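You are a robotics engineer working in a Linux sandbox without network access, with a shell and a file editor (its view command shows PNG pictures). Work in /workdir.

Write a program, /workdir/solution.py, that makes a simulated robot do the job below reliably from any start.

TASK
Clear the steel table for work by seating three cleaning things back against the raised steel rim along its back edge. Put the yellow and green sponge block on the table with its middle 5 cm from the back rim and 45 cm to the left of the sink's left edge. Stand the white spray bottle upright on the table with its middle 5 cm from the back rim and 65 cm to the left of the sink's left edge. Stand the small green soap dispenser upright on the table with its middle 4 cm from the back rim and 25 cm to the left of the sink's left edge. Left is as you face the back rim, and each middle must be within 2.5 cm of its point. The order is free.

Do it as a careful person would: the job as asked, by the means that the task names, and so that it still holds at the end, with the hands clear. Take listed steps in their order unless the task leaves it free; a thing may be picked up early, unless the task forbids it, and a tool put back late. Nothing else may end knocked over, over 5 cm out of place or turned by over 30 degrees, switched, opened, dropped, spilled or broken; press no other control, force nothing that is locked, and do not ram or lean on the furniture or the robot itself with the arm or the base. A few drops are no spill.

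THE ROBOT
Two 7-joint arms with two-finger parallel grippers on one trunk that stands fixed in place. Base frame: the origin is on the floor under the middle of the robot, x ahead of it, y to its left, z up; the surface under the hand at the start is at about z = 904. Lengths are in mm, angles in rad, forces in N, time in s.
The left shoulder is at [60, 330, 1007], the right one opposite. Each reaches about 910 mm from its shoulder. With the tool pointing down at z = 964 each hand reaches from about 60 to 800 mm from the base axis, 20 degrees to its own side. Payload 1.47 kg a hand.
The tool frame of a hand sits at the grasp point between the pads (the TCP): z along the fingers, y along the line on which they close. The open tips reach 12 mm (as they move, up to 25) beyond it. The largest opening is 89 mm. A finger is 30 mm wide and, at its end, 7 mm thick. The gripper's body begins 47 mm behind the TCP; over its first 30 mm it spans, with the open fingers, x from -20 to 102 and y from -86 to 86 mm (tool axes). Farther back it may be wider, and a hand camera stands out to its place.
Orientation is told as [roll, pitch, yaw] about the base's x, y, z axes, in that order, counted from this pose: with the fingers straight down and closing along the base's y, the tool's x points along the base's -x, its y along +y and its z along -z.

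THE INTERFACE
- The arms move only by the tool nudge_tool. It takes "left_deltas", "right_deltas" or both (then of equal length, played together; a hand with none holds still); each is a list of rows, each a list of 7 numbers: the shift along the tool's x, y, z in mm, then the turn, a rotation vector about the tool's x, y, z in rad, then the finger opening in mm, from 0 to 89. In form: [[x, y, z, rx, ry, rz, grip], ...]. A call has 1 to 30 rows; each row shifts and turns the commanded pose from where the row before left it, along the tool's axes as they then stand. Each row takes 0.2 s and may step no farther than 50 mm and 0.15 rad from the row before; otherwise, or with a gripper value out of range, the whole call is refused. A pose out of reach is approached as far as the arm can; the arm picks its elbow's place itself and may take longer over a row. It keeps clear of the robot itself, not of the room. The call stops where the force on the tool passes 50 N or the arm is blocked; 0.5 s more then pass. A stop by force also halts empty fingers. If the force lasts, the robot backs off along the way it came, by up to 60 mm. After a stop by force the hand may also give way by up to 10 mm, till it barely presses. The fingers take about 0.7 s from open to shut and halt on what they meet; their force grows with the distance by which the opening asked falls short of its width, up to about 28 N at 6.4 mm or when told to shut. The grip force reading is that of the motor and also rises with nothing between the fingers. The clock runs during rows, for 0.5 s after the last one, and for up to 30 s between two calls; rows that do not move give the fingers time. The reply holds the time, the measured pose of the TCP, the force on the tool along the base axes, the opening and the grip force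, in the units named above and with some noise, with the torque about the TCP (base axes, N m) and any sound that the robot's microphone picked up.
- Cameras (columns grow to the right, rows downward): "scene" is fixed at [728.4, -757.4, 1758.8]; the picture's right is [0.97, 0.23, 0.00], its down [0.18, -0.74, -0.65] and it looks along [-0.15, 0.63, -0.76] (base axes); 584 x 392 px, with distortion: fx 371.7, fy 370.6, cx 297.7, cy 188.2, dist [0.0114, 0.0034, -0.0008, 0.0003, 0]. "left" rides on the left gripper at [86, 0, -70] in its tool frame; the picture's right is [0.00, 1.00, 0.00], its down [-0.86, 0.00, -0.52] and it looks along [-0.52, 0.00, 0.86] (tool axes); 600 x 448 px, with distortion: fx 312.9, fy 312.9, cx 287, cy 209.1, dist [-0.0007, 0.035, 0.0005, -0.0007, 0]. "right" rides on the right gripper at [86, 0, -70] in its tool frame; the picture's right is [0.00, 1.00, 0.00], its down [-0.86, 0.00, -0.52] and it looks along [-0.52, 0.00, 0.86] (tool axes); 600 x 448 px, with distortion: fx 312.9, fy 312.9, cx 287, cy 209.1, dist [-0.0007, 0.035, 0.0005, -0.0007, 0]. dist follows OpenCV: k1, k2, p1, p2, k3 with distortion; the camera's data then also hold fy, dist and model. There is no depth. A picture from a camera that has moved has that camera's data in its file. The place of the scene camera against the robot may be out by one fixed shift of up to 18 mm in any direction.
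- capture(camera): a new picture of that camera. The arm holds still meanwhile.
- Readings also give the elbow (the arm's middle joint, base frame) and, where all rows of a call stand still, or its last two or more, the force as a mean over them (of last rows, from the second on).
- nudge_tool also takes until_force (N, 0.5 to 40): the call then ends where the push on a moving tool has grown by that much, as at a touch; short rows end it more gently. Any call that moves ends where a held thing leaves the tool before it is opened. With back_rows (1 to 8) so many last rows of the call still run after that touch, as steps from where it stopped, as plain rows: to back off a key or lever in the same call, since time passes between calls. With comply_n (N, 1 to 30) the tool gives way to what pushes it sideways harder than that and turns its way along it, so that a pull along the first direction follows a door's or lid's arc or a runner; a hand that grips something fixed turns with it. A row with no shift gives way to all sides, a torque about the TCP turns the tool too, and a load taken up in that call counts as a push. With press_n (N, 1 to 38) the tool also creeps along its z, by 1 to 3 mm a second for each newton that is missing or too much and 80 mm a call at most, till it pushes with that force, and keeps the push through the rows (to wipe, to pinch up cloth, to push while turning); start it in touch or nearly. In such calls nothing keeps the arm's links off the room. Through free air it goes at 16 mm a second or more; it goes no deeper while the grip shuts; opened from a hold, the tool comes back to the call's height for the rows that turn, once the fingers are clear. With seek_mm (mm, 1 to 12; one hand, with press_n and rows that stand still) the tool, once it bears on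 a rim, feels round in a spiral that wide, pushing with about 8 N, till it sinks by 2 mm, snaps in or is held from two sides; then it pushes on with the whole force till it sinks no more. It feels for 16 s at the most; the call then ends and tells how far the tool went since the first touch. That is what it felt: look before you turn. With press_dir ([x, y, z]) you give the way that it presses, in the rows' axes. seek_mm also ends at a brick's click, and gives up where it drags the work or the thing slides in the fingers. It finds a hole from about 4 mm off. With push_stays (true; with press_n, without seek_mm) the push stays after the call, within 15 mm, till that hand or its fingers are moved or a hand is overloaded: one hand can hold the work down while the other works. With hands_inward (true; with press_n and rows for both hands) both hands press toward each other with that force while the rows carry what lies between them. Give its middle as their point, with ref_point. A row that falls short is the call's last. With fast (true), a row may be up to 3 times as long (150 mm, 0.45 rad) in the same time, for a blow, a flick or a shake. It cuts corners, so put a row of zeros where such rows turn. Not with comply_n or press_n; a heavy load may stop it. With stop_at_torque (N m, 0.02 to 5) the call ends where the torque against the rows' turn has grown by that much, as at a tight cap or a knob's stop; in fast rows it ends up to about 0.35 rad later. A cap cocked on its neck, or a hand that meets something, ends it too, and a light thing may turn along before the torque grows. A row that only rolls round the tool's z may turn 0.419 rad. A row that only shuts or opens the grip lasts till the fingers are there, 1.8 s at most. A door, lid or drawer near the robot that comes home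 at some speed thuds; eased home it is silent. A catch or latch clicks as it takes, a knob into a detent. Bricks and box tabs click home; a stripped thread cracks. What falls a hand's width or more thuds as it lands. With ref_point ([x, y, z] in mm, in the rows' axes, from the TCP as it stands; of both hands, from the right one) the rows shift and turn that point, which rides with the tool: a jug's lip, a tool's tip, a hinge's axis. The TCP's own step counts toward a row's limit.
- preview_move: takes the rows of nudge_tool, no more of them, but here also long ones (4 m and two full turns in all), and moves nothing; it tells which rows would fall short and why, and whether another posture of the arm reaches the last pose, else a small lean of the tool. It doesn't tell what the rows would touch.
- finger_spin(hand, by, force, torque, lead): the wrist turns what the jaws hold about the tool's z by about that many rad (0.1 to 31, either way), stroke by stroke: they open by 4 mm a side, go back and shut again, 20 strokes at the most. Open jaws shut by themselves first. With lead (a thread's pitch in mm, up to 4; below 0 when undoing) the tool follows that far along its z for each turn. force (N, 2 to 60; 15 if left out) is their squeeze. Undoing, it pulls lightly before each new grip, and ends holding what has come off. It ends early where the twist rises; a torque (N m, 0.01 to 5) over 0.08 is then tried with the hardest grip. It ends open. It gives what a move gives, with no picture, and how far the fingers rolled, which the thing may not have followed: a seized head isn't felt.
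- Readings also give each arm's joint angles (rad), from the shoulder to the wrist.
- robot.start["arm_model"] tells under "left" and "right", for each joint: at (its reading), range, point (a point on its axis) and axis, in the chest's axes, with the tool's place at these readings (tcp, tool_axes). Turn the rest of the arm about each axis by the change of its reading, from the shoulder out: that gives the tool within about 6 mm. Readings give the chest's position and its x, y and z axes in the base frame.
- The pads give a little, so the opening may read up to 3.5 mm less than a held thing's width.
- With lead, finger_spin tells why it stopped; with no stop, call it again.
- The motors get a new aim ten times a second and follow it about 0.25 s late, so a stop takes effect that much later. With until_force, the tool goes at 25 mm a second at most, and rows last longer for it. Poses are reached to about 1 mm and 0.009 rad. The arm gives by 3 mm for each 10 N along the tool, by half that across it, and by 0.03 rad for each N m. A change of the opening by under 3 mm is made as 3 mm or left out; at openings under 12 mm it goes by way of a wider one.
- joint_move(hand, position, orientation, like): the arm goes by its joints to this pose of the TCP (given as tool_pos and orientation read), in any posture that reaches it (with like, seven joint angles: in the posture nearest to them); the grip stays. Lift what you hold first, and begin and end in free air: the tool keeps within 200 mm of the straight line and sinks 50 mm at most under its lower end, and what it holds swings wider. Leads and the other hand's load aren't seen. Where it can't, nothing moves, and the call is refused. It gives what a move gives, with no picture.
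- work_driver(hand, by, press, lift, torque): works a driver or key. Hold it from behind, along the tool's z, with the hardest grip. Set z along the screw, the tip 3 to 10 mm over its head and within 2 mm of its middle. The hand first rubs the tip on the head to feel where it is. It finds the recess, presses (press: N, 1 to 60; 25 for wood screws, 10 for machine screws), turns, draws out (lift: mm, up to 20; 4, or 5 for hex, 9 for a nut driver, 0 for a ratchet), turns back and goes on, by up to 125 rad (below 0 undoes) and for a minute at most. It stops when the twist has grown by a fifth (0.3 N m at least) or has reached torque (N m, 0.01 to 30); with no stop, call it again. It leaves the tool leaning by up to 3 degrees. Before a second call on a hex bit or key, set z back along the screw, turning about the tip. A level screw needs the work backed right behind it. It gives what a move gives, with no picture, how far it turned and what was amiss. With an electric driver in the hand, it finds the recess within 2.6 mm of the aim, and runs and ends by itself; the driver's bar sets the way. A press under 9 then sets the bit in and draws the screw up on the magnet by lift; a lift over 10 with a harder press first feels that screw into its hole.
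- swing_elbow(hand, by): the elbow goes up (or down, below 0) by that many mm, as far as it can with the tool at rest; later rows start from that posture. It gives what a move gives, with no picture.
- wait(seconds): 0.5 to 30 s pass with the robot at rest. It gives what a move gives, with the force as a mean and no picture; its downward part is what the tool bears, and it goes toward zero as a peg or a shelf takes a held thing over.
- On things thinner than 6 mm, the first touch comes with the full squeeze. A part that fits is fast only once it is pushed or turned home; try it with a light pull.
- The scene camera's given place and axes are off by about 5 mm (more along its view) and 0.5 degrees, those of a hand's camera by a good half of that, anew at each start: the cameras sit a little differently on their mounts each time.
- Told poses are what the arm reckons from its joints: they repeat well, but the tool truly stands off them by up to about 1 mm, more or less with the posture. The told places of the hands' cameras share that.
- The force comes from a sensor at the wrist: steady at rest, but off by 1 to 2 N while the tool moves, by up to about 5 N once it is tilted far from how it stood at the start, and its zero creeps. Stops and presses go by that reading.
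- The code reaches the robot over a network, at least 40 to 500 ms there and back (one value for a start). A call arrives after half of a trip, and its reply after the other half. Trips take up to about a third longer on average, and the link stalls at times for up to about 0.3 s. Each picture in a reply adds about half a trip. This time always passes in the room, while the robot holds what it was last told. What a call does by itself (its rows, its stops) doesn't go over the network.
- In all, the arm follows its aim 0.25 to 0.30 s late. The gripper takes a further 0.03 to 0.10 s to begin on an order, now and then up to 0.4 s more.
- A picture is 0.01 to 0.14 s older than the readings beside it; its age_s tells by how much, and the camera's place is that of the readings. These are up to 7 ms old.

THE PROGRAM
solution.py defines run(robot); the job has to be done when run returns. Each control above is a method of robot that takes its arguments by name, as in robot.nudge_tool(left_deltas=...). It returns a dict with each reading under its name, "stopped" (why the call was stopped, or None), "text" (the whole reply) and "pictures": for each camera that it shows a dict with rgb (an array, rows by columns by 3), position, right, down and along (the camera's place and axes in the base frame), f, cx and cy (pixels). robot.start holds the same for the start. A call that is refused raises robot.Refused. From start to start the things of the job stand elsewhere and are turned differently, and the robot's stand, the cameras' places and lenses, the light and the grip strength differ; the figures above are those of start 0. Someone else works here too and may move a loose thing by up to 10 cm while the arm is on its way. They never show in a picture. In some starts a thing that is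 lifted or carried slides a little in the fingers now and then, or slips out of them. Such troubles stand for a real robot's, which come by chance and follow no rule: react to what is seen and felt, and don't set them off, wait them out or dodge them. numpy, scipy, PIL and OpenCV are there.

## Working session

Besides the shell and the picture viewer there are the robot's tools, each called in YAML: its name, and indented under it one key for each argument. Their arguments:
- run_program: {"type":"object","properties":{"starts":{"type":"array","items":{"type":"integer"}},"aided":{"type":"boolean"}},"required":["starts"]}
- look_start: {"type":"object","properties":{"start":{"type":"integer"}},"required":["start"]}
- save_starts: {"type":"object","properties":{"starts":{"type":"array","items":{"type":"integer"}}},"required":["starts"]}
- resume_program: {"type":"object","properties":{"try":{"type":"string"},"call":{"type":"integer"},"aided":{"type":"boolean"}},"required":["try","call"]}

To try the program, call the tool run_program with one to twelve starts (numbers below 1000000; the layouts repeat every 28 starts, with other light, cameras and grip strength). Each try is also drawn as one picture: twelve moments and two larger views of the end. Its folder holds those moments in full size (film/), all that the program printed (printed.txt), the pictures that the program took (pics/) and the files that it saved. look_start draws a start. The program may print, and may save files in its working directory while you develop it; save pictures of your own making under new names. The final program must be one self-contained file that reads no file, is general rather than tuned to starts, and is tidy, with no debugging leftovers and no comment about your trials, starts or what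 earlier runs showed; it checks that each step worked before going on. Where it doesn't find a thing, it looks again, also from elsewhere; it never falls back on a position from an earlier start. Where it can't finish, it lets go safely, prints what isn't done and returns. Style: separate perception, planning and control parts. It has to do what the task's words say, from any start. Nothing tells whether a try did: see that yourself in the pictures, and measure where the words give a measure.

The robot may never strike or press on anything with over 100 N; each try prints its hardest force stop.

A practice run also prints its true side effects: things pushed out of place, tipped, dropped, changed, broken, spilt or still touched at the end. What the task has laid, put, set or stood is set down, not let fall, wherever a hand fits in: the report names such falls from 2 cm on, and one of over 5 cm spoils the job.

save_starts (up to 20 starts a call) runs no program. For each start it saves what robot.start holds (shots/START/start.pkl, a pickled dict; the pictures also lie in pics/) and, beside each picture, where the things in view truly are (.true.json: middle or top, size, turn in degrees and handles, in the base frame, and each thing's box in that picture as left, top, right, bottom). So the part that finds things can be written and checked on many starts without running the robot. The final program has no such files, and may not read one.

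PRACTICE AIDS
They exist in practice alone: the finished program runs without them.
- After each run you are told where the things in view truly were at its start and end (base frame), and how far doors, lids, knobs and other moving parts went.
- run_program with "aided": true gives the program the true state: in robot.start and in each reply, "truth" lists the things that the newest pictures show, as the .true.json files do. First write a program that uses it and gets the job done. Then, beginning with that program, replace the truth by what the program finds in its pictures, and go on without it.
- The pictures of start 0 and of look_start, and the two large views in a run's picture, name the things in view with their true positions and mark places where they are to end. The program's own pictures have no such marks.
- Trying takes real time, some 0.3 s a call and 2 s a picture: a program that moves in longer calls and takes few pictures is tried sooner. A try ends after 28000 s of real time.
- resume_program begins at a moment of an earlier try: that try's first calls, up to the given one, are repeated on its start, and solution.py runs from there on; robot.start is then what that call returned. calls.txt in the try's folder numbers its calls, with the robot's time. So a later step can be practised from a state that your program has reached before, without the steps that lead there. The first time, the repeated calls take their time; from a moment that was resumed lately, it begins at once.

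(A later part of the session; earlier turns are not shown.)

```bash
cd /workdir && cat src/30_plan.py
```

```text
# ======================================================================================
# Planning
# ======================================================================================

CAMERA_ON_TOP = np.diag([1.0, -1.0, -1.0])
OPEN = 89.0
HOVER_Z = TABLE_Z + 340          # the hand passes over everything on the table at this height
STAND_OFF = 85.0                 # straight run of the hand up to a thing and away from it
LIFT = {SPRAY: 28.0, SOAP: 26.0, SPONGE: 18.0}     # things are carried low, so that one that slips has not far to go
RIM_GAP = 10.0                   # least distance from the rim at which a thing is set down


def tool_frame(way):
    """A waypoint is (x, y, z, heading, lean, tilt); tilt 0 points down, and the camera is on top."""
    return Frame(way[:3], turn(2, way[3]) @ turn(0, way[4]) @ turn(1, -way[5]) @ CAMERA_ON_TOP)


def waypoint(tool, near=0.0):
    """The waypoint of a tool pose, with its heading within half a turn of `near`."""
    M = tool.R @ CAMERA_ON_TOP
    heading = np.arctan2(-M[0, 1], M[1, 1])
    lean, tilt = np.arcsin(np.clip(M[2, 1], -1, 1)), np.arctan2(M[2, 0], M[2, 2])
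    return np.array([*tool.p, near + wrap(heading - near), lean, tilt])


def moved(way, by):
    return np.concatenate([way[:3] + by, way[3:]])


def backed_off(way, distance):
    return moved(way, -distance * tool_frame(way).R[:, 2])


def between(start, end, step, angle_step):
    """Evenly spaced waypoints after `start`, up to `end`."""
    change = end - start
    count = max(1, np.linalg.norm(change[:3]) / step, np.abs(change[3:]).sum() / angle_step)
    count = int(np.ceil(count))
    return [start + change * k / count for k in range(1, count + 1)]


def hand_spheres(tool, opening):
    """Centres and radii of the spheres that fill a hand."""
    hand = np.vstack([PALM_SPHERES, finger_spheres(opening)])
    return tool.outward(hand[:, :3]), hand[:, 3]


class Arm:
    """Kinematics of one arm, and the postures that its controller takes along a tool path."""

    LIMIT_MARGIN = np.array([0.2, 0.15, 0.2, 0.1, 0.2, 0.15, 0.3])
    HOME_POSTURE = [0.0, -0.8, 0.0, 1.7, 0.0, 1.4, 0.0]
    LOOKOUTS = {"left": [(330, 260, -70, 55), (330, 360, 55, 55)], "right": [(330, -260, 70, 55), (400, -420, -20, 42)]}

    def __init__(self, hand, start):
        model, chest = start["arm_model"][hand], Frame(start["chest position"], np.transpose(start["chest axes"]))
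        self.hand, self.limits = hand, np.array(model["range"])
        self._set_axes(chest.outward(model["point"]), np.array(model["axis"]) @ chest.R.T)
        self.tool = chest * Frame(model["tcp"], np.transpose(model["tool_axes"]))
        self.tool, _, _, points, axes = self.forward(-np.array(model["at"]))
        self._set_axes(points, axes)
        self.shoulder = self.points[1]
        wrist = self.tool.inward(self.points[5])
        self.wrist_back, self.wrist_aside = -wrist[2], np.hypot(*wrist[:2])
        self.span = sum(np.linalg.norm(self.points[i] - self.points[3]) for i in (1, 5))
        self.home = np.array([400.0, 0.9 * self.shoulder[1], TABLE_Z + 510, 0, 0, 48 * DEG])
        self.lookouts = [np.array([x, y, TABLE_Z + 500, heading * DEG, 0, tilt * DEG])
                         for x, y, heading, tilt in self.LOOKOUTS[hand]]

    def _set_axes(self, points, axes):
        self.points, self.axes = points, axes / np.linalg.norm(axes, axis=1)[:, None]
        self.cross = np.array([np.cross(np.eye(3), axis) for axis in self.axes])
        self.cross2 = self.cross @ self.cross

    def forward(self, q):
        """The tool pose, each link's rotation and shift, and each joint's point and axis."""
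        turns = np.eye(3) + np.sin(q)[:, None, None] * self.cross + (1 - np.cos(q))[:, None, None] * self.cross2
        R, t, points = np.empty((8, 3, 3)), np.zeros((8, 3)), np.empty((7, 3))
        R[0] = np.eye(3)
        for i in range(7):
            points[i] = R[i] @ self.points[i] + t[i]
            R[i + 1] = R[i] @ turns[i]
            t[i + 1] = points[i] - R[i + 1] @ self.points[i]
        return Frame(t[7], R[7]) * self.tool, R, t, points, np.einsum("nij,nj->ni", R[:7], self.axes)

    def step_to(self, q, target):
        """The posture after the least joint motion to a nearby tool pose; None if there is none."""
        for _ in range(8):
            tool, _, _, points, axes = self.forward(q)
            E = target.R @ tool.R.T
            error = np.concatenate([(target.p - tool.p) / 1000, (E - E.T)[[2, 0, 1], [1, 2, 0]] / 2])
            if np.abs(error[:3]).max() < 5e-4 and np.abs(error[3:]).max() < 2e-3:
                return q
            lever = (tool.p - points) / 1000
            sweep = axes[:, [1, 2, 0]] * lever[:, [2, 0, 1]] - axes[:, [2, 0, 1]] * lever[:, [1, 2, 0]]
            J = np.hstack([sweep, axes]).T
            q = q + J.T @ np.linalg.solve(J @ J.T + 1e-4 * np.eye(6), error)
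        return None

    def follow(self, q, tools):
        """The postures along tool poses; None where the arm stretches, jerks or nears a joint limit."""
        low = np.minimum(self.limits[:, 0] + self.LIMIT_MARGIN, q - 0.02)
        high = np.maximum(self.limits[:, 1] - self.LIMIT_MARGIN, q + 0.02)
        postures = []
        for tool in tools:
            after = self.step_to(q, tool)
            if after is None or np.any(after < low) or np.any(after > high) or np.abs(after - q).max() > 0.6:
                return None
            q = after
            postures.append(q)
        return postures

    def home_posture(self):
        q = np.array(self.HOME_POSTURE)
        for way in between(waypoint(self.forward(q)[0]), self.home, 25, 0.1):
            q = self.step_to(q, tool_frame(way))
        return q

    def bearing(self, point):
        return np.arctan2(*(point - self.shoulder)[1::-1])

    def spheres(self, q, opening):
        """Centres and radii of the spheres that fill the arm (first) and its hand."""
        tool, R, t, _, _ = self.forward(q)
        link = ARM_SPHERES[:, 0].astype(int)
        arm = np.einsum("nij,nj->ni", R[link], ARM_SPHERES[:, 1:4] + self.shoulder) + t[link]
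        centres, radii = hand_spheres(tool, opening)
        return np.vstack([arm, centres]), np.concatenate([ARM_SPHERES[:, 4], radii])

    def strain(self, positions, directions):
        """A cost of tool poses that grows as the arm stretches, folds or reaches backward."""
        to_shoulder = self.shoulder - (positions - self.wrist_back * directions)
        along = np.sum(to_shoulder * directions, axis=-1)
        across = np.sqrt(np.maximum(np.sum(to_shoulder ** 2, axis=-1) - along ** 2, 0))
        wrist = np.hypot(along, across - self.wrist_aside)
        outward = (positions - self.shoulder)[..., :2]
        forward = np.sum(outward * directions[..., :2], axis=-1) / np.linalg.norm(outward, axis=-1)
        cost = (np.maximum(wrist - 560, 0) / 50) ** 2 + (np.maximum(340 - wrist, 0) / 70) ** 2
        cost = cost + 5 * np.maximum(0.3 - forward, 0) ** 2
        return np.where((wrist > self.span - 7) | (wrist < 170), np.inf, cost)


class World:
    """What stands where: the bench frame, the job's things, litter and the arms' postures."""

    def __init__(self, arms):
        self.arms, self.bench, self.things, self.litter, self.postures = arms, None, {}, [], {}
        self.berth = 12.0        # how far the arm keeps off the job's things

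    def with_thing(self, name, pose):
        """A copy in which a thing stands at another pose, or nowhere (None)."""
        other = copy(self)
        other.things = {key: value for key, value in {**self.things, name: pose}.items() if value is not None}
        return other

    def miss(self, name):
        """How far a thing's middle is from its goal; infinite if it does not stand as it should."""
        pose = self.things.get(name)
        if pose is None or pose.R[2, 2] < 0.95:
            return np.inf
        return np.linalg.norm(self.bench.inward(pose.outward(SHAPES[name].middle))[:2] - GOALS[name])

    def obstacles(self, skip=None):
        """Triples (solid, pose, margin)."""
        found = [(STAND, Frame(), 20)]
        if self.bench is not None:
            found += [(TABLE_TOP, self.bench, 1), (BACK_RIM, self.bench, 4), (FITTINGS, self.bench, 15)]
        found += [(SHAPES[name].solid, pose, self.berth) for name, pose in self.things.items() if name != skip]
        return found + [(Solid([post(0, 0, r, 0, h)]), on_table(x, y), 4) for x, y, r, h in self.litter]

    def hits(self, points, radii, skip=None):
        return any(solid.touches(pose.inward(points), radii + margin) for solid, pose, margin in self.obstacles(skip))

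    def arm_is_clear(self, arm, postures, opening, skip=None):
        """Whether an arm keeps off the room, itself and the other arm; only its hand may near `skip`."""
        spheres = [arm.spheres(q, opening) for q in postures]
        centres, radii = np.array([c for c, _ in spheres]), spheres[0][1]
        if self.hits(centres.reshape(-1, 3), np.tile(radii, len(postures)), skip):
            return False
        links = len(ARM_SPHERES)
        if skip in self.things:
            points = self.things[skip].inward(centres[:, :links].reshape(-1, 3))
            if SHAPES[skip].solid.touches(points, np.tile(radii[:links], len(postures)) + 10):
                return False
        upper, lower = np.flatnonzero(ARM_SPHERES[:, 0] <= 2), np.arange(links - 6, len(radii))
        gaps = np.linalg.norm(centres[:, upper, None] - centres[:, None, lower], axis=-1)
        if (gaps < radii[upper, None] + radii[lower] + 10).any():
            return False
        other = next(hand for hand in HANDS if hand != arm.hand)
        other_centres, other_radii = self.arms[other].spheres(self.postures[other], OPEN)
        large, other_large = radii > 12, other_radii > 12
        gaps = np.linalg.norm(centres[:, large, None] - other_centres[other_large], axis=-1)
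        return not (gaps < radii[large, None] + other_radii[other_large] + 35).any()

    def load_is_clear(self, arm, postures, name, poses):
        """Whether a carried thing keeps off everything but the table's top."""
        hull = SHAPES[name].hull[::2]
        points = np.array([pose.outward(hull) for pose in poses])
        for solid, pose, margin in self.obstacles(name):
            flat = pose.inward(points.reshape(-1, 3))
            if solid is not TABLE_TOP and solid.touches(flat, np.full(len(flat), 1.5 * margin)):
                return False
        upper = np.flatnonzero(ARM_SPHERES[:, 0] <= 5)
        for q, cloud in zip(postures, points):
            centres, radii = arm.spheres(q, OPEN)
            if (np.linalg.norm(cloud[:, None] - centres[upper], axis=-1) < radii[upper] + 10).any():
                return False
        return True

    def trace(self, arm, q, ways, opening, skip=None, load=None):
        """The posture at the end of a path, or None if it is not safe. `load` is the pose of `skip` in the tool."""
        world = self if load is None else self.with_thing(skip, None)
        for start, end in zip(ways, ways[1:]):
            tools = [tool_frame(way) for way in between(start, end, 22, 0.1)]
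            postures = arm.follow(q, tools)
            if postures is None:
                return None
            if not world.arm_is_clear(arm, postures, opening, skip):
                return None
            if load is not None and not world.load_is_clear(arm, postures, skip, [tool * load for tool in tools]):
                return None
            q = postures[-1]
        return q

    def route(self, arm, q, start, end, opening):
        """A safe way for the empty hand: (waypoints from start to end, last posture), or None."""
        def overhead(way):
            inward = (arm.shoulder - way[:3]) * (1, 1, 0)
            inward /= np.linalg.norm(inward)
            if way[2] > HOVER_Z:
                return [[]]
            return [[moved(way, pull * inward + rise * UP)] for rise, pull in (
                (HOVER_Z - way[2], 0), (HOVER_Z - way[2], 70), (100, 0), (100, 90), (HOVER_Z - way[2], 160),
                (HOVER_Z - way[2] + 60, -60))] + [[]]

        swings = [[]] + [[np.array([arm.shoulder[0] + 480, y, HOVER_Z + 30, end[3], 0, min(end[5], 50 * DEG)])]
                         for y in (0.5 * arm.shoulder[1], arm.shoulder[1])]
        for swing, leave, arrive in product(swings, overhead(start), overhead(end)):
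            ways = [start] + leave + swing + arrive + [end]
            last = self.trace(arm, q, ways, opening)
            if last is not None:
                return ways, last
        return None

    def first_route(self, arm, tool):
        """A way home for a hand that points down: up, round about its own axis, and home. None if it is not safe."""
        for near in (np.pi, -np.pi, 0.0):
            start = waypoint(tool, near)
            raised = moved(start, max(TABLE_Z + 325 - start[2], 0) * UP)
            ways = [start, raised, raised * (1, 1, 1, 0, 0, 0), arm.home]
            if self.trace(arm, self.postures[arm.hand], ways, OPEN) is not None:
                return ways
        return None


# A grasp holds the tool at `seat` in the thing's frame. The hand comes in with `opening` and leaves with
# `release`; once the jaws have shut to `width`, the thing is at `load` in the tool's frame.
Grasp = namedtuple("Grasp", "seat opening width release load cost")


def keeps_off(solid, tool, opening, run=0.0):
    """Whether the hand keeps off a solid on a straight run up to `tool` (in the solid's frame)."""
    spheres = (hand_spheres(tool * Frame(-back * UP), opening) for back in np.arange(0, run + 1, 6.0))
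    return not any(solid.touches(centres, radii + 4) for centres, radii in spheres)


def neck_grasps(name, height, tilts):
    """Grasps from the side on a bottle's neck and collar, clear of its trigger or pump."""
    shape, grasps = SHAPES[name], []
    for heading, (tilt, cost) in product(np.arange(-120, 121, 10) * DEG, tilts):
        seat = tool_frame(backed_off(np.array([0, 0, height, heading, 0, tilt * DEG]), 11))
        if keeps_off(shape.solid, seat, 66, STAND_OFF) and all(keeps_off(shape.head, seat, g) for g in (31, 43, 55)):
            grasps.append(Grasp(seat, 66.0, 31.0, 56.0, seat.inverse(), cost))
    return grasps


def sponge_grasps():
    """Grasps across the sponge's width; skewed or leaning ones reach farther but cost more."""
    grasps = []
    for side, tilt, back, skew, lean in product((0, np.pi), (10, 25, 38, 48, 56, 62), (0, 16),
                                                (0, -10, 10, -18, 18), (0, -10, 10)):
        if lean and (not back or not skew):
            continue
        way = np.array([0, 0, 0, side, lean * DEG, tilt * DEG])
        tips = [(x, y * (g / 2 + 7), finger_reach(g)) for x in (-15, 15) for y in (-1, 1) for g in (OPEN, 50)]
        way[2] = 4 - tool_frame(way).outward(tips)[:, 2].min()
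        way[0] = -np.cos(side) * (back + 8 * np.sin(tilt * DEG))
        held = tool_frame(way)
        seat = Frame(R=turn(2, skew * DEG)) * held
        cost = back / 25 + (skew / 11) ** 2 + 0.5 * abs(lean) + max(tilt - 50, 0) / 12
        grasps.append(Grasp(seat, OPEN, 46.0, 72.0, held.inverse(), cost))
    return grasps


GRASPS = {
    SPRAY: neck_grasps(SPRAY, 195, [(80, 0), (70, 0.5), (90, 0.4), (60, 1.5)]),
    SOAP: neck_grasps(SOAP, 127, [(70, 0), (60, 0.4), (78, 0.3), (50, 1.0)]),
    SPONGE: sponge_grasps(),
}


@cache
def tool_axes(name, held):
    """The tool's positions and directions in a thing's frame, for each grasp before or after the jaws shut."""
    tools = [grasp.load.inverse() if held else grasp.seat for grasp in GRASPS[name]]
    return np.array([tool.p for tool in tools]), np.array([tool.R[:, 2] for tool in tools])


def strains(arm, name, pose, held=False):
    """An arm's strain for each grasp of a thing at a pose."""
    positions, directions = tool_axes(name, held)
    return arm.strain(pose.outward(positions), directions @ pose.R.T)


def likeness(directions, direction):
    return np.exp(-np.sum((directions - direction) ** 2, axis=-1) / 0.3 ** 2)


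# A move: the arm goes by `reach` to the stand-off of `seat`, takes the thing there,
# follows `carry` and sets it down at `place`, where its pose is `target`.
Move = namedtuple("Move", "name arm grasp reach seat carry place target")


class Planner:
    """Finds the next pick-and-place: arm, grasp, way across the table and place."""

    def __init__(self, world):
        self.world, self.picks = world, {}

    def goal_pose(self, name, yaw, spare=0.0):
        """The pose at the goal, drawn back as far as the thing needs to clear the rim, and that distance."""
        shape, R = SHAPES[name], turn(2, yaw)
        foot = (shape.hull[shape.hull[:, 2] < RIM_HEIGHT] - shape.middle) @ R.T
        x, y = GOALS[name]
        back = max(x + foot[:, 0].max() + RIM_GAP, spare)
        return self.world.bench * Frame((np.array([x - back, y, 0]) - R @ shape.middle) * (1, 1, 0), R), back

    def goal_targets(self, name):
        """Pairs (cost, pose): near the point and flat against the rim is best."""
        targets = []
        for yaw in np.arange(0, 360, 10) * DEG:
            pose, back = self.goal_pose(name, yaw)
            askew = abs(np.cos(yaw)) * (name != SPONGE)
            if back < 13:
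                targets.append(((back / 7) ** 2 + 2 * askew, pose))
            if back < 4:
                targets.append((2 + 2 * askew, self.goal_pose(name, yaw, 8)[0]))
        return targets

    def is_free(self, name, target):
        points = target.outward(SHAPES[name].hull[SHAPES[name].hull[:, 2] > 3])
        return not self.world.hits(points, np.zeros(len(points)), name)

    def pick(self, name, arm, grasp):
        """(reach, seat, posture at the seat) from the arm's home, or None."""
        world, pose = self.world, self.world.things[name]
        seat = waypoint(pose * grasp.seat, arm.bearing(pose.p))
        before = backed_off(seat, STAND_OFF)
        if any(world.hits(*hand_spheres(tool_frame(way), grasp.opening), name) for way in (seat, before)):
            return None
        found = world.route(arm, world.postures[arm.hand], arm.home, before, grasp.opening)
        q = found and world.trace(arm, found[1], [before, seat], grasp.opening, name)
        return None if q is None else (found[0], seat, q)

    def carries(self, name, seat, place):
        """Ways from seat to place, each with the drop that it must allow: low round things, and last over low things."""
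        bench = self.world.bench
        spots = [bench.outward((x, y, 0)) for x in (-110, -220, -330, -440, -550) for y in range(100, 1000, 110)]
        for lift, drop in ((LIFT[name], LIFT[name] - 4), (LIFT[name], 0), (46.0, 0)):
            start, end = moved(seat, lift * UP), moved(place, lift * UP)
            last = moved(end, -45 * bench.R[:, 0])
            yield [start, last, end], drop
            yield [start, np.r_[start[:3], last[3:]], last, end], drop
            yield [start, np.r_[last[:3], start[3:]], last, end], drop
            lengths = [np.linalg.norm((s - start[:3])[:2]) + np.linalg.norm((s - last[:3])[:2]) for s in spots]
            for index, share in product(np.argsort(lengths)[:14], (0.5, 0.0, 1.0)):
                via = start + share * (last - start)
                via[:2] = spots[index][:2]
                yield [start, via, last, end], drop

    def carry(self, name, arm, q, seat, place, grasp):
        """A safe way for the held thing from seat to place from which the hand can leave, or None."""
        world, hull, away = self.world, SHAPES[name].hull[::3], backed_off(place, STAND_OFF)
        after = world.with_thing(name, tool_frame(place) * grasp.load)

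        def passes(ways, drop):
            tools = [tool_frame(way) for a, b in zip(ways, ways[1:]) for way in between(a, b, 25, 0.2)]
            points = np.vstack([(tool * grasp.load).outward(hull) for tool in tools]) - drop * UP
            return not world.hits(points, np.full(len(points), 2.0), name)

        for ways in islice((ways for ways, drop in self.carries(name, seat, place) if passes(ways, drop)), 8):
            end = world.trace(arm, q, [seat] + ways + [place], grasp.width, name, grasp.load)
            end = None if end is None else after.trace(arm, end, [place, away], grasp.release, name)
            if end is not None and after.route(arm, end, away, arm.home, grasp.release):
                return ways
        return None

    def move(self, name, targets, tries):
        """The cheapest safe move of a thing to one of the targets, or None. What is like a failed try goes last."""
        world, pose, arms = self.world, self.world.things[name], list(self.world.arms.values())
        targets = [(cost, target) for cost, target in targets if self.is_free(name, target)]
        if not targets:
            return None
        own, picking = np.array([grasp.cost for grasp in GRASPS[name]]), tool_axes(name, False)[1]
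        placing = np.array([picking @ target.R.T for _, target in targets])
        costs = np.array([[own + strains(arm, name, pose) + strains(arm, name, target, held=True) + cost
                           + 0.4 * pose.angle_to(target) for cost, target in targets] for arm in arms])
        while tries > 0 and np.isfinite(costs.min()):
            side, spot, index = np.unravel_index(costs.argmin(), costs.shape)
            arm, target, grasp, key = arms[side], targets[spot][1], GRASPS[name][index], (name, side, index)
            costs[side, spot, index], tool = np.inf, target * grasp.load.inverse()
            if world.hits(*hand_spheres(tool, grasp.release), name):
                continue
            tries -= 1
            if key not in self.picks:
                self.picks[key] = self.pick(name, arm, grasp)
            if self.picks[key] is None:
                costs[side] += likeness(picking, picking[index])
                costs[side, :, index] = np.inf
                continue
            reach, seat, q = self.picks[key]
            place = waypoint(tool, arm.bearing(target.p))
            carry = self.carry(name, arm, q, seat, place, grasp)
            if carry is not None:
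                return Move(name, arm, grasp, reach, seat, carry, place, target)
            costs[side] += likeness(picking, picking[index]) * (0.3 + likeness(placing, placing[spot, index]))
        return None

    def direct(self, name, tries):
        return self.move(name, self.goal_targets(name), tries)

    def parking_spots(self, name):
        """Free poses on the table, easy to reach from the thing's place and toward its goal; best first, and varied."""
        world, pose, arms = self.world, self.world.things[name], self.world.arms.values()
        own, goals = np.array([grasp.cost for grasp in GRASPS[name]]), self.goal_targets(name)
        first = {arm: own + strains(arm, name, pose) for arm in arms}
        second = {arm: own + np.min([cost + strains(arm, name, goal, held=True) for cost, goal in goals], axis=0)
                  for arm in arms}
        others, ranked, spots = [other.p for key, other in world.things.items() if key != name], [], []
        for x, y, yaw in product((-200, -290, -380, -470), range(130, 900, 90), np.arange(0, 360, 30) * DEG):
            spot = world.bench * Frame((x, y, 0), turn(2, yaw))
            there = {arm: strains(arm, name, spot) for arm in arms}
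            cost = sum(min(np.min(step[arm] + there[arm]) for arm in arms) for step in (first, second))
            if np.isfinite(cost) and all(np.linalg.norm(spot.p - p) > 170 for p in others) and self.is_free(name, spot):
                ranked.append((cost + np.linalg.norm(spot.p - pose.p) / 250 + 0.4 * pose.angle_to(spot), spot))
        for _, spot in sorted(ranked, key=lambda row: row[0]):
            if all(np.linalg.norm(spot.p - other.p) > 130 or spot.angle_to(other) > 1.0 for other in [pose, *spots]):
                spots.append(spot)
        return spots

    def next_move(self, pending):
        """The move to make now: a thing to its goal, the tallest first, or else to a spot that opens such a move."""
        for tries, name in product((10, 40), pending):
            move = self.direct(name, tries)
            if move:
                return move
        spots = {name: self.parking_spots(name) for name in pending}
        for rank, name in product(range(20), pending):
            move = rank < len(spots[name]) and self.move(name, [(0.0, spots[name][rank])], 8)
            if move and any(Planner(self.world.with_thing(name, move.target)).direct(other, 8) for other in pending):
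                return move
        return None


def plan_move(world, pending):
    """The next move or None; only where things stand too close for any other does the arm come nearer to them."""
    tight = copy(world)
    tight.berth = 4.0
    return Planner(world).next_move(pending) or Planner(tight).next_move(pending)
```

```bash
cd /workdir && cat src/40_control.py dev/aid1.py dev/aid2.py dev/data.py
```

```text
# ======================================================================================
# Control
# ======================================================================================

class Trouble(Exception):
    """A step did not go as planned."""


class Driver:
    """Turns waypoints into robot calls, checks that they were reached and keeps the latest readings."""

    FREE, CARRY, NEAR, CREEP = 36.0, 13.0, 8.0, 1.2        # mm per row

    def __init__(self, robot):
        self.robot, self.reading = robot, robot.start
        self.heading = dict.fromkeys(HANDS, 0.0)
        self.asked = dict.fromkeys(HANDS, OPEN)

    def tool(self, hand):
        turned = Rotation.from_euler("xyz", self.reading[hand + "_orientation"]).as_matrix()
        return Frame(self.reading[hand + "_tool_pos"], turned @ np.diag([-1.0, 1.0, -1.0]))

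    def way(self, hand):
        return waypoint(self.tool(hand), self.heading[hand])

    def posture(self, hand):
        return np.array(self.reading[hand + "_joint angles"])

    def opening(self, hand):
        return self.reading[hand + "_opening"]

    def squeeze(self, hand):
        return self.reading[hand + "_finger_force"]

    def lift_force(self, hand):
        return self.reading[hand + "_force"][2]

    def picture(self, camera):
        return self.robot.capture(camera=camera)["pictures"][camera]

    def send(self, hand, rows, **options):
        """Plays rows; tells why the call was stopped, if it was."""
        self.reading = self.robot.nudge_tool(**{hand + "_deltas": [[float(v) for v in row] for row in rows]}, **options)
        return self.reading["stopped"]

    def slide(self, hand, end, step, **options):
        """Moves straight to a waypoint, easing in and out; tells why it stopped early, if it did."""
        start = self.way(hand)
        count = len(between(start, end, step, min(0.13, 0.007 * step + 0.01)))
        pace = np.concatenate([[0.3, 0.7], np.ones(count - 2), [0.7, 0.3]]) if count > 3 else np.ones(count)
        ways = start + np.outer(np.cumsum(pace) / pace.sum(), end - start)
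        for chunk in np.array_split(ways, -(-len(ways) // 30)):
            rows, last = [], self.tool(hand)
            for tool in map(tool_frame, chunk):
                change = last.inverse() * tool
                rows.append([*change.p, *Rotation.from_matrix(change.R).as_rotvec(), self.asked[hand]])
                last = tool
            stopped = self.send(hand, rows, **options)
            self.heading[hand] = chunk[len(chunk) // 2 if stopped else -1][3]
            if stopped:
                return stopped
            tool = self.tool(hand)
            if np.linalg.norm(tool.p - last.p) > 9 or tool.angle_to(last) > 0.08:
                return "the arm fell short"
        return None

    def follow(self, hand, ways, step, **options):
        for way in ways:
            stopped = self.slide(hand, way, step, **options)
            if stopped:
                raise Trouble(f"{hand} arm: {stopped}")

    def grip(self, hand, opening, rows=1):
        """Brings the fingers to an opening, evenly over so many rows."""
        openings = np.linspace(self.opening(hand), opening, rows + 1)[1:]
        self.asked[hand] = opening
        self.send(hand, [[0] * 6 + [np.clip(g, 0, OPEN)] for g in [*openings, opening, opening]])

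    def take_posture(self, hand, way, posture):
        tool = tool_frame(way)
        orientation = Rotation.from_matrix(tool.R @ np.diag([-1.0, 1.0, -1.0])).as_euler("xyz")
        self.reading = self.robot.joint_move(hand=hand, position=tool.p.tolist(), orientation=orientation.tolist(),
                                             like=posture.tolist())
        self.heading[hand] = way[3]

import pickle,time,builtins
LOG=open('log.txt','w')
def print(*a): builtins.print(*a,file=LOG,flush=True)
np.set_printoptions(precision=1,suppress=True,linewidth=200)
class Rec:
    def __init__(s,robot): s.r=robot; s.start=robot.start; s.Refused=robot.Refused; s.truth={}; s.note(robot.start); s.shots=[]; s.last=robot.start
    def note(s,r):
        for t in r.get('truth',[]): s.truth[t['name']]=t
    def __getattr__(s,n):
        f=getattr(s.r,n)
        def g(**k):
            r=f(**k); s.note(r)
            if n=='capture': s.shots.append(dict(cam=k['camera'],pic=r['pictures'][k['camera']],truth=dict(s.truth),reading={a:b for a,b in s.last.items() if a not in('pictures','truth','text')},tag=s.tag))
            elif 'clock' in r:
                s.last=r; h='left' if 'left_deltas' in k or k.get('hand')=='left' else 'right'
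                extra=[l for l in r['text'].split('\n') if not l.startswith(('left','right','clock','chest'))]
                print('   ',r['clock'],h[0],r[h+'_tool_pos'],'F',r[h+'_force'],'M',r[h+'_moment'],'g',r[h+'_opening'],r[h+'_finger_force'],s.show(),*extra)
            return r
        return g
    tag=''; watch=None
    def show(s):
        t=s.truth.get(s.watch)
        return '' if t is None else (t['centre'],t.get('yaw'),t.get('tilt'))
def true_pose(n,t):
    c=np.array(t['centre'],float)
    if n==SPONGE:
        k=np.array(t['corners']); e=[k[1]-k[0],k[2]-k[1]]; e=max(e,key=np.linalg.norm); yaw=np.arctan2(e[1],e[0])
    else: yaw=np.radians(t['yaw']+180)
    f=on_table(c[0],c[1],yaw); return f.shifted(-(f.R@SHAPES[n].middle)*(1,1,0))
CARRY_LIFT=32.
def run(robot):
    r=Rec(robot); d=Driver(r)
    arms={h:Arm(h,robot.start) for h in HANDS}; w=World(arms)
    def sync(): w.postures={h:d.posture(h) for h in HANDS}
    def upd():
        for n in SHAPES:
            if n in r.truth: w.things[n]=true_pose(n,r.truth[n])
    def shot(c,tag): r.tag=tag; d.picture(c)
    try:
        for h,a in arms.items():
            sync(); best=None
            for near in (3,-3):
                s=waypoint(d.tool(h),near); ways=[s,moved(s,UP*max(0,1230-s[2])),a.home]
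                q=w.trace(a,d.posture(h),ways,OPEN)
                if q is not None and (best is None or abs(q[6])<best[0]): best=abs(q[6]),ways
            d.heading[h]=best[1][0][3]; d.follow(h,best[1][1:],d.FREE); d.take_posture(h,a.home,a.home_posture())
        for c in ('left','right','scene'): shot(c,'survey')
        T=r.truth['steel table top']['top']; w.bench=on_table(T[0]+340,T[1]-470)
        pending=list(SHAPES)
        for it in range(6):
            if not pending: break
            sync(); upd(); m=Planner(w).next_move(pending)
            if m is None: print('NO PLAN'); break
            h=m.arm.hand; n=m.name; g=m.grasp; r.watch=n
            print('MOVE',n,h,m.final,np.degrees(m.seat[3:]),np.degrees(m.place[3:]))
            d.asked[h]=g.opening; d.follow(h,m.reach[1:],d.FREE)
            p0=w.things[n]; shot(h,'standoff '+n); upd()
            if np.linalg.norm(p0.p-w.things[n].p)<5:
                d.follow(h,[backed_off(m.entry,40)],d.NEAR); shot(h,'near '+n); upd()
            if np.linalg.norm(p0.p-w.things[n].p)>5:
                print('MOVED',p0.p,w.things[n].p,np.degrees(w.things[n].yaw)); d.follow(h,m.reach[::-1],d.FREE); d.take_posture(h,m.arm.home,m.arm.home_posture()); continue
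            d.follow(h,[m.entry],d.NEAR); shot(h,'entry '+n)
            d.grip(h,44 if n==SPONGE else 0,3)
            shot(h,'gripped '+n); rel0=d.tool(h).inward(r.truth[n]['centre'])
            try:
                d.follow(h,m.carry[:1],4); shot(h,'lifted '+n)
                for a,b in zip(m.carry,m.carry[1:]):
                    for way in between(a,b,70,0.5):
                        d.follow(h,[way],d.CARRY)
                        rel=d.tool(h).inward(r.truth[n]['centre'])
                        if np.linalg.norm(rel-rel0)>3: print('SLID',n,d.tool(h).R@(rel-rel0),rel-rel0,r.truth[n].get('tilt')); rel0=rel; shot(h,'slid '+n)
                shot(h,'held '+n)
            except Trouble as e:
                print('TROUBLE',e); shot(h,'lost '+n); shot('scene','lost '+n); d.send(h,[[0]*6+[0]]*5); shot(h,'lost '+n); print(r.truth[n]); break
            print('lower',d.slide(h,moved(m.place,-3*UP),d.CREEP,until_force={SPRAY:5,SOAP:3,SPONGE:3}[n]))
            d.grip(h,d.opening(h)+8 if n!=SPONGE else 72,3)
            if n!=SPONGE: d.follow(h,[m.place],2); d.grip(h,56,2)
            away=backed_off(d.way(h),STAND_OFF); d.follow(h,[away],d.NEAR); shot(h,'placed '+n); upd(); sync()
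            print('PLACED',n,'miss %.1f'%w.miss(n),'planned',m.target.p,np.degrees(m.target.yaw),'is',w.things[n].p,np.degrees(w.things[n].yaw))
            ways,_=w.route(m.arm,d.posture(h),away,m.arm.home,d.opening(h)); d.follow(h,ways[1:],d.FREE); d.grip(h,OPEN); d.take_posture(h,m.arm.home,m.arm.home_posture())
            if m.final: pending.remove(n)
        for c in ('left','right','scene'): shot(c,'end')
    finally:
        pickle.dump((robot.start,r.shots),open('shots.pkl','wb'))
import pickle,time,builtins
LOG=open('log.txt','w')
def print(*a): builtins.print(*a,file=LOG,flush=True)
np.set_printoptions(precision=1,suppress=True,linewidth=200)
class Rec:
    def __init__(s,robot): s.r=robot; s.start=robot.start; s.Refused=robot.Refused; s.truth={}; s.note(robot.start); s.shots=[]; s.last=robot.start
    def note(s,r):
        for t in r.get('truth',[]): s.truth[t['name']]=t
    def __getattr__(s,n):
        f=getattr(s.r,n)
        def g(**k):
            r=f(**k); s.note(r)
            if n=='capture': s.shots.append(dict(cam=k['camera'],pic=r['pictures'][k['camera']],truth=dict(s.truth),reading={a:b for a,b in s.last.items() if a not in('pictures','truth','text')},tag=s.tag))
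            elif 'clock' in r:
                s.last=r; h='left' if 'left_deltas' in k or k.get('hand')=='left' else 'right'
                extra=[l for l in r['text'].split('\n') if not l.startswith(('left','right','clock','chest'))]
                print('   ',r['clock'],h[0],r[h+'_tool_pos'],'F',r[h+'_force'],'M',r[h+'_moment'],'g',r[h+'_opening'],r[h+'_finger_force'],s.show(),*extra)
            return r
        return g
    tag=''; watch=None
    def show(s):
        t=s.truth.get(s.watch)
        return '' if t is None else (t['centre'],t.get('yaw'),t.get('tilt'))
def true_pose(n,t):
    c=np.array(t['centre'],float)
    if n==SPONGE:
        k=np.array(t['corners']); e=[k[1]-k[0],k[2]-k[1]]; e=max(e,key=np.linalg.norm); yaw=np.arctan2(e[1],e[0])
    else: yaw=np.radians(t['yaw']+180)
    f=on_table(c[0],c[1],yaw); return f.shifted(-(f.R@SHAPES[n].middle)*(1,1,0))
CARRY_LIFT=32.
def run(robot):
    r=Rec(robot); d=Driver(r)
    arms={h:Arm(h,robot.start) for h in HANDS}; w=World(arms)
    def sync(): w.postures={h:d.posture(h) for h in HANDS}
    def upd():
        for n in SHAPES:
            if n in r.truth: w.things[n]=true_pose(n,r.truth[n])
    def shot(c,tag): r.tag=tag; d.picture(c)
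    try:
        for h,a in arms.items():
            sync(); best=None
            for near in (3,-3):
                s=waypoint(d.tool(h),near); ways=[s,moved(s,UP*max(0,1230-s[2])),a.home]
                q=w.trace(a,d.posture(h),ways,OPEN)
                if q is not None and (best is None or abs(q[6])<best[0]): best=abs(q[6]),ways
            d.heading[h]=best[1][0][3]; d.follow(h,best[1][1:],d.FREE); d.take_posture(h,a.home,a.home_posture())
        LOOK={'left':[(330,260,1400,-70,55),(330,360,1400,55,55)],'right':[(330,-260,1400,70,55),(400,-420,1414,-20,42)]}
        for h,a in arms.items():
            shot(h,'home')
            for k,(x,y,z,hd,t) in enumerate(LOOK[h]):
                d.follow(h,[np.array([x,y,z,hd*DEG,0,t*DEG])],d.FREE); shot(h,'look%d'%k)
            d.follow(h,[a.home],d.FREE)
    finally:
        pickle.dump((robot.start,r.shots),open('shots.pkl','wb'))
import pickle,glob,sys
import numpy as np
def true_pose(n,t):
    c=np.array(t['centre'],float)
    if n==SPONGE:
        k=np.array(t['corners']); e=max([k[1]-k[0],k[2]-k[1]],key=np.linalg.norm); yaw=np.arctan2(e[1],e[0])
    else: yaw=np.radians(t['yaw']+180)
    f=Frame((c[0],c[1],c[2]-{SPRAY:135,SOAP:68.4,SPONGE:16}[n]),turn(2,yaw)); return f.shifted(-(f.R@SHAPES[n].middle)*(1,1,0))
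def shots(pattern='runs/01[0-3]*'):
    for f in sorted(glob.glob(pattern+'/shots.pkl')):
        st,sh=pickle.load(open(f,'rb'))
        yield f.split('/')[1],st,sh

MOUNT=Frame((86,0,-70),np.array([[0,1,0],[-.8572,0,-.515],[-.515,0,.8572]]).T)
def shifts(sh):
    return {h:find_camera_shift([View(x['pic']) for x in sh if x['cam']==h and x['tag'] in('survey','home','look0','look1')],MOUNT) for h in HANDS}
def tool_of(x): return camera_frame(x['pic'])*MOUNT.inverse()
```

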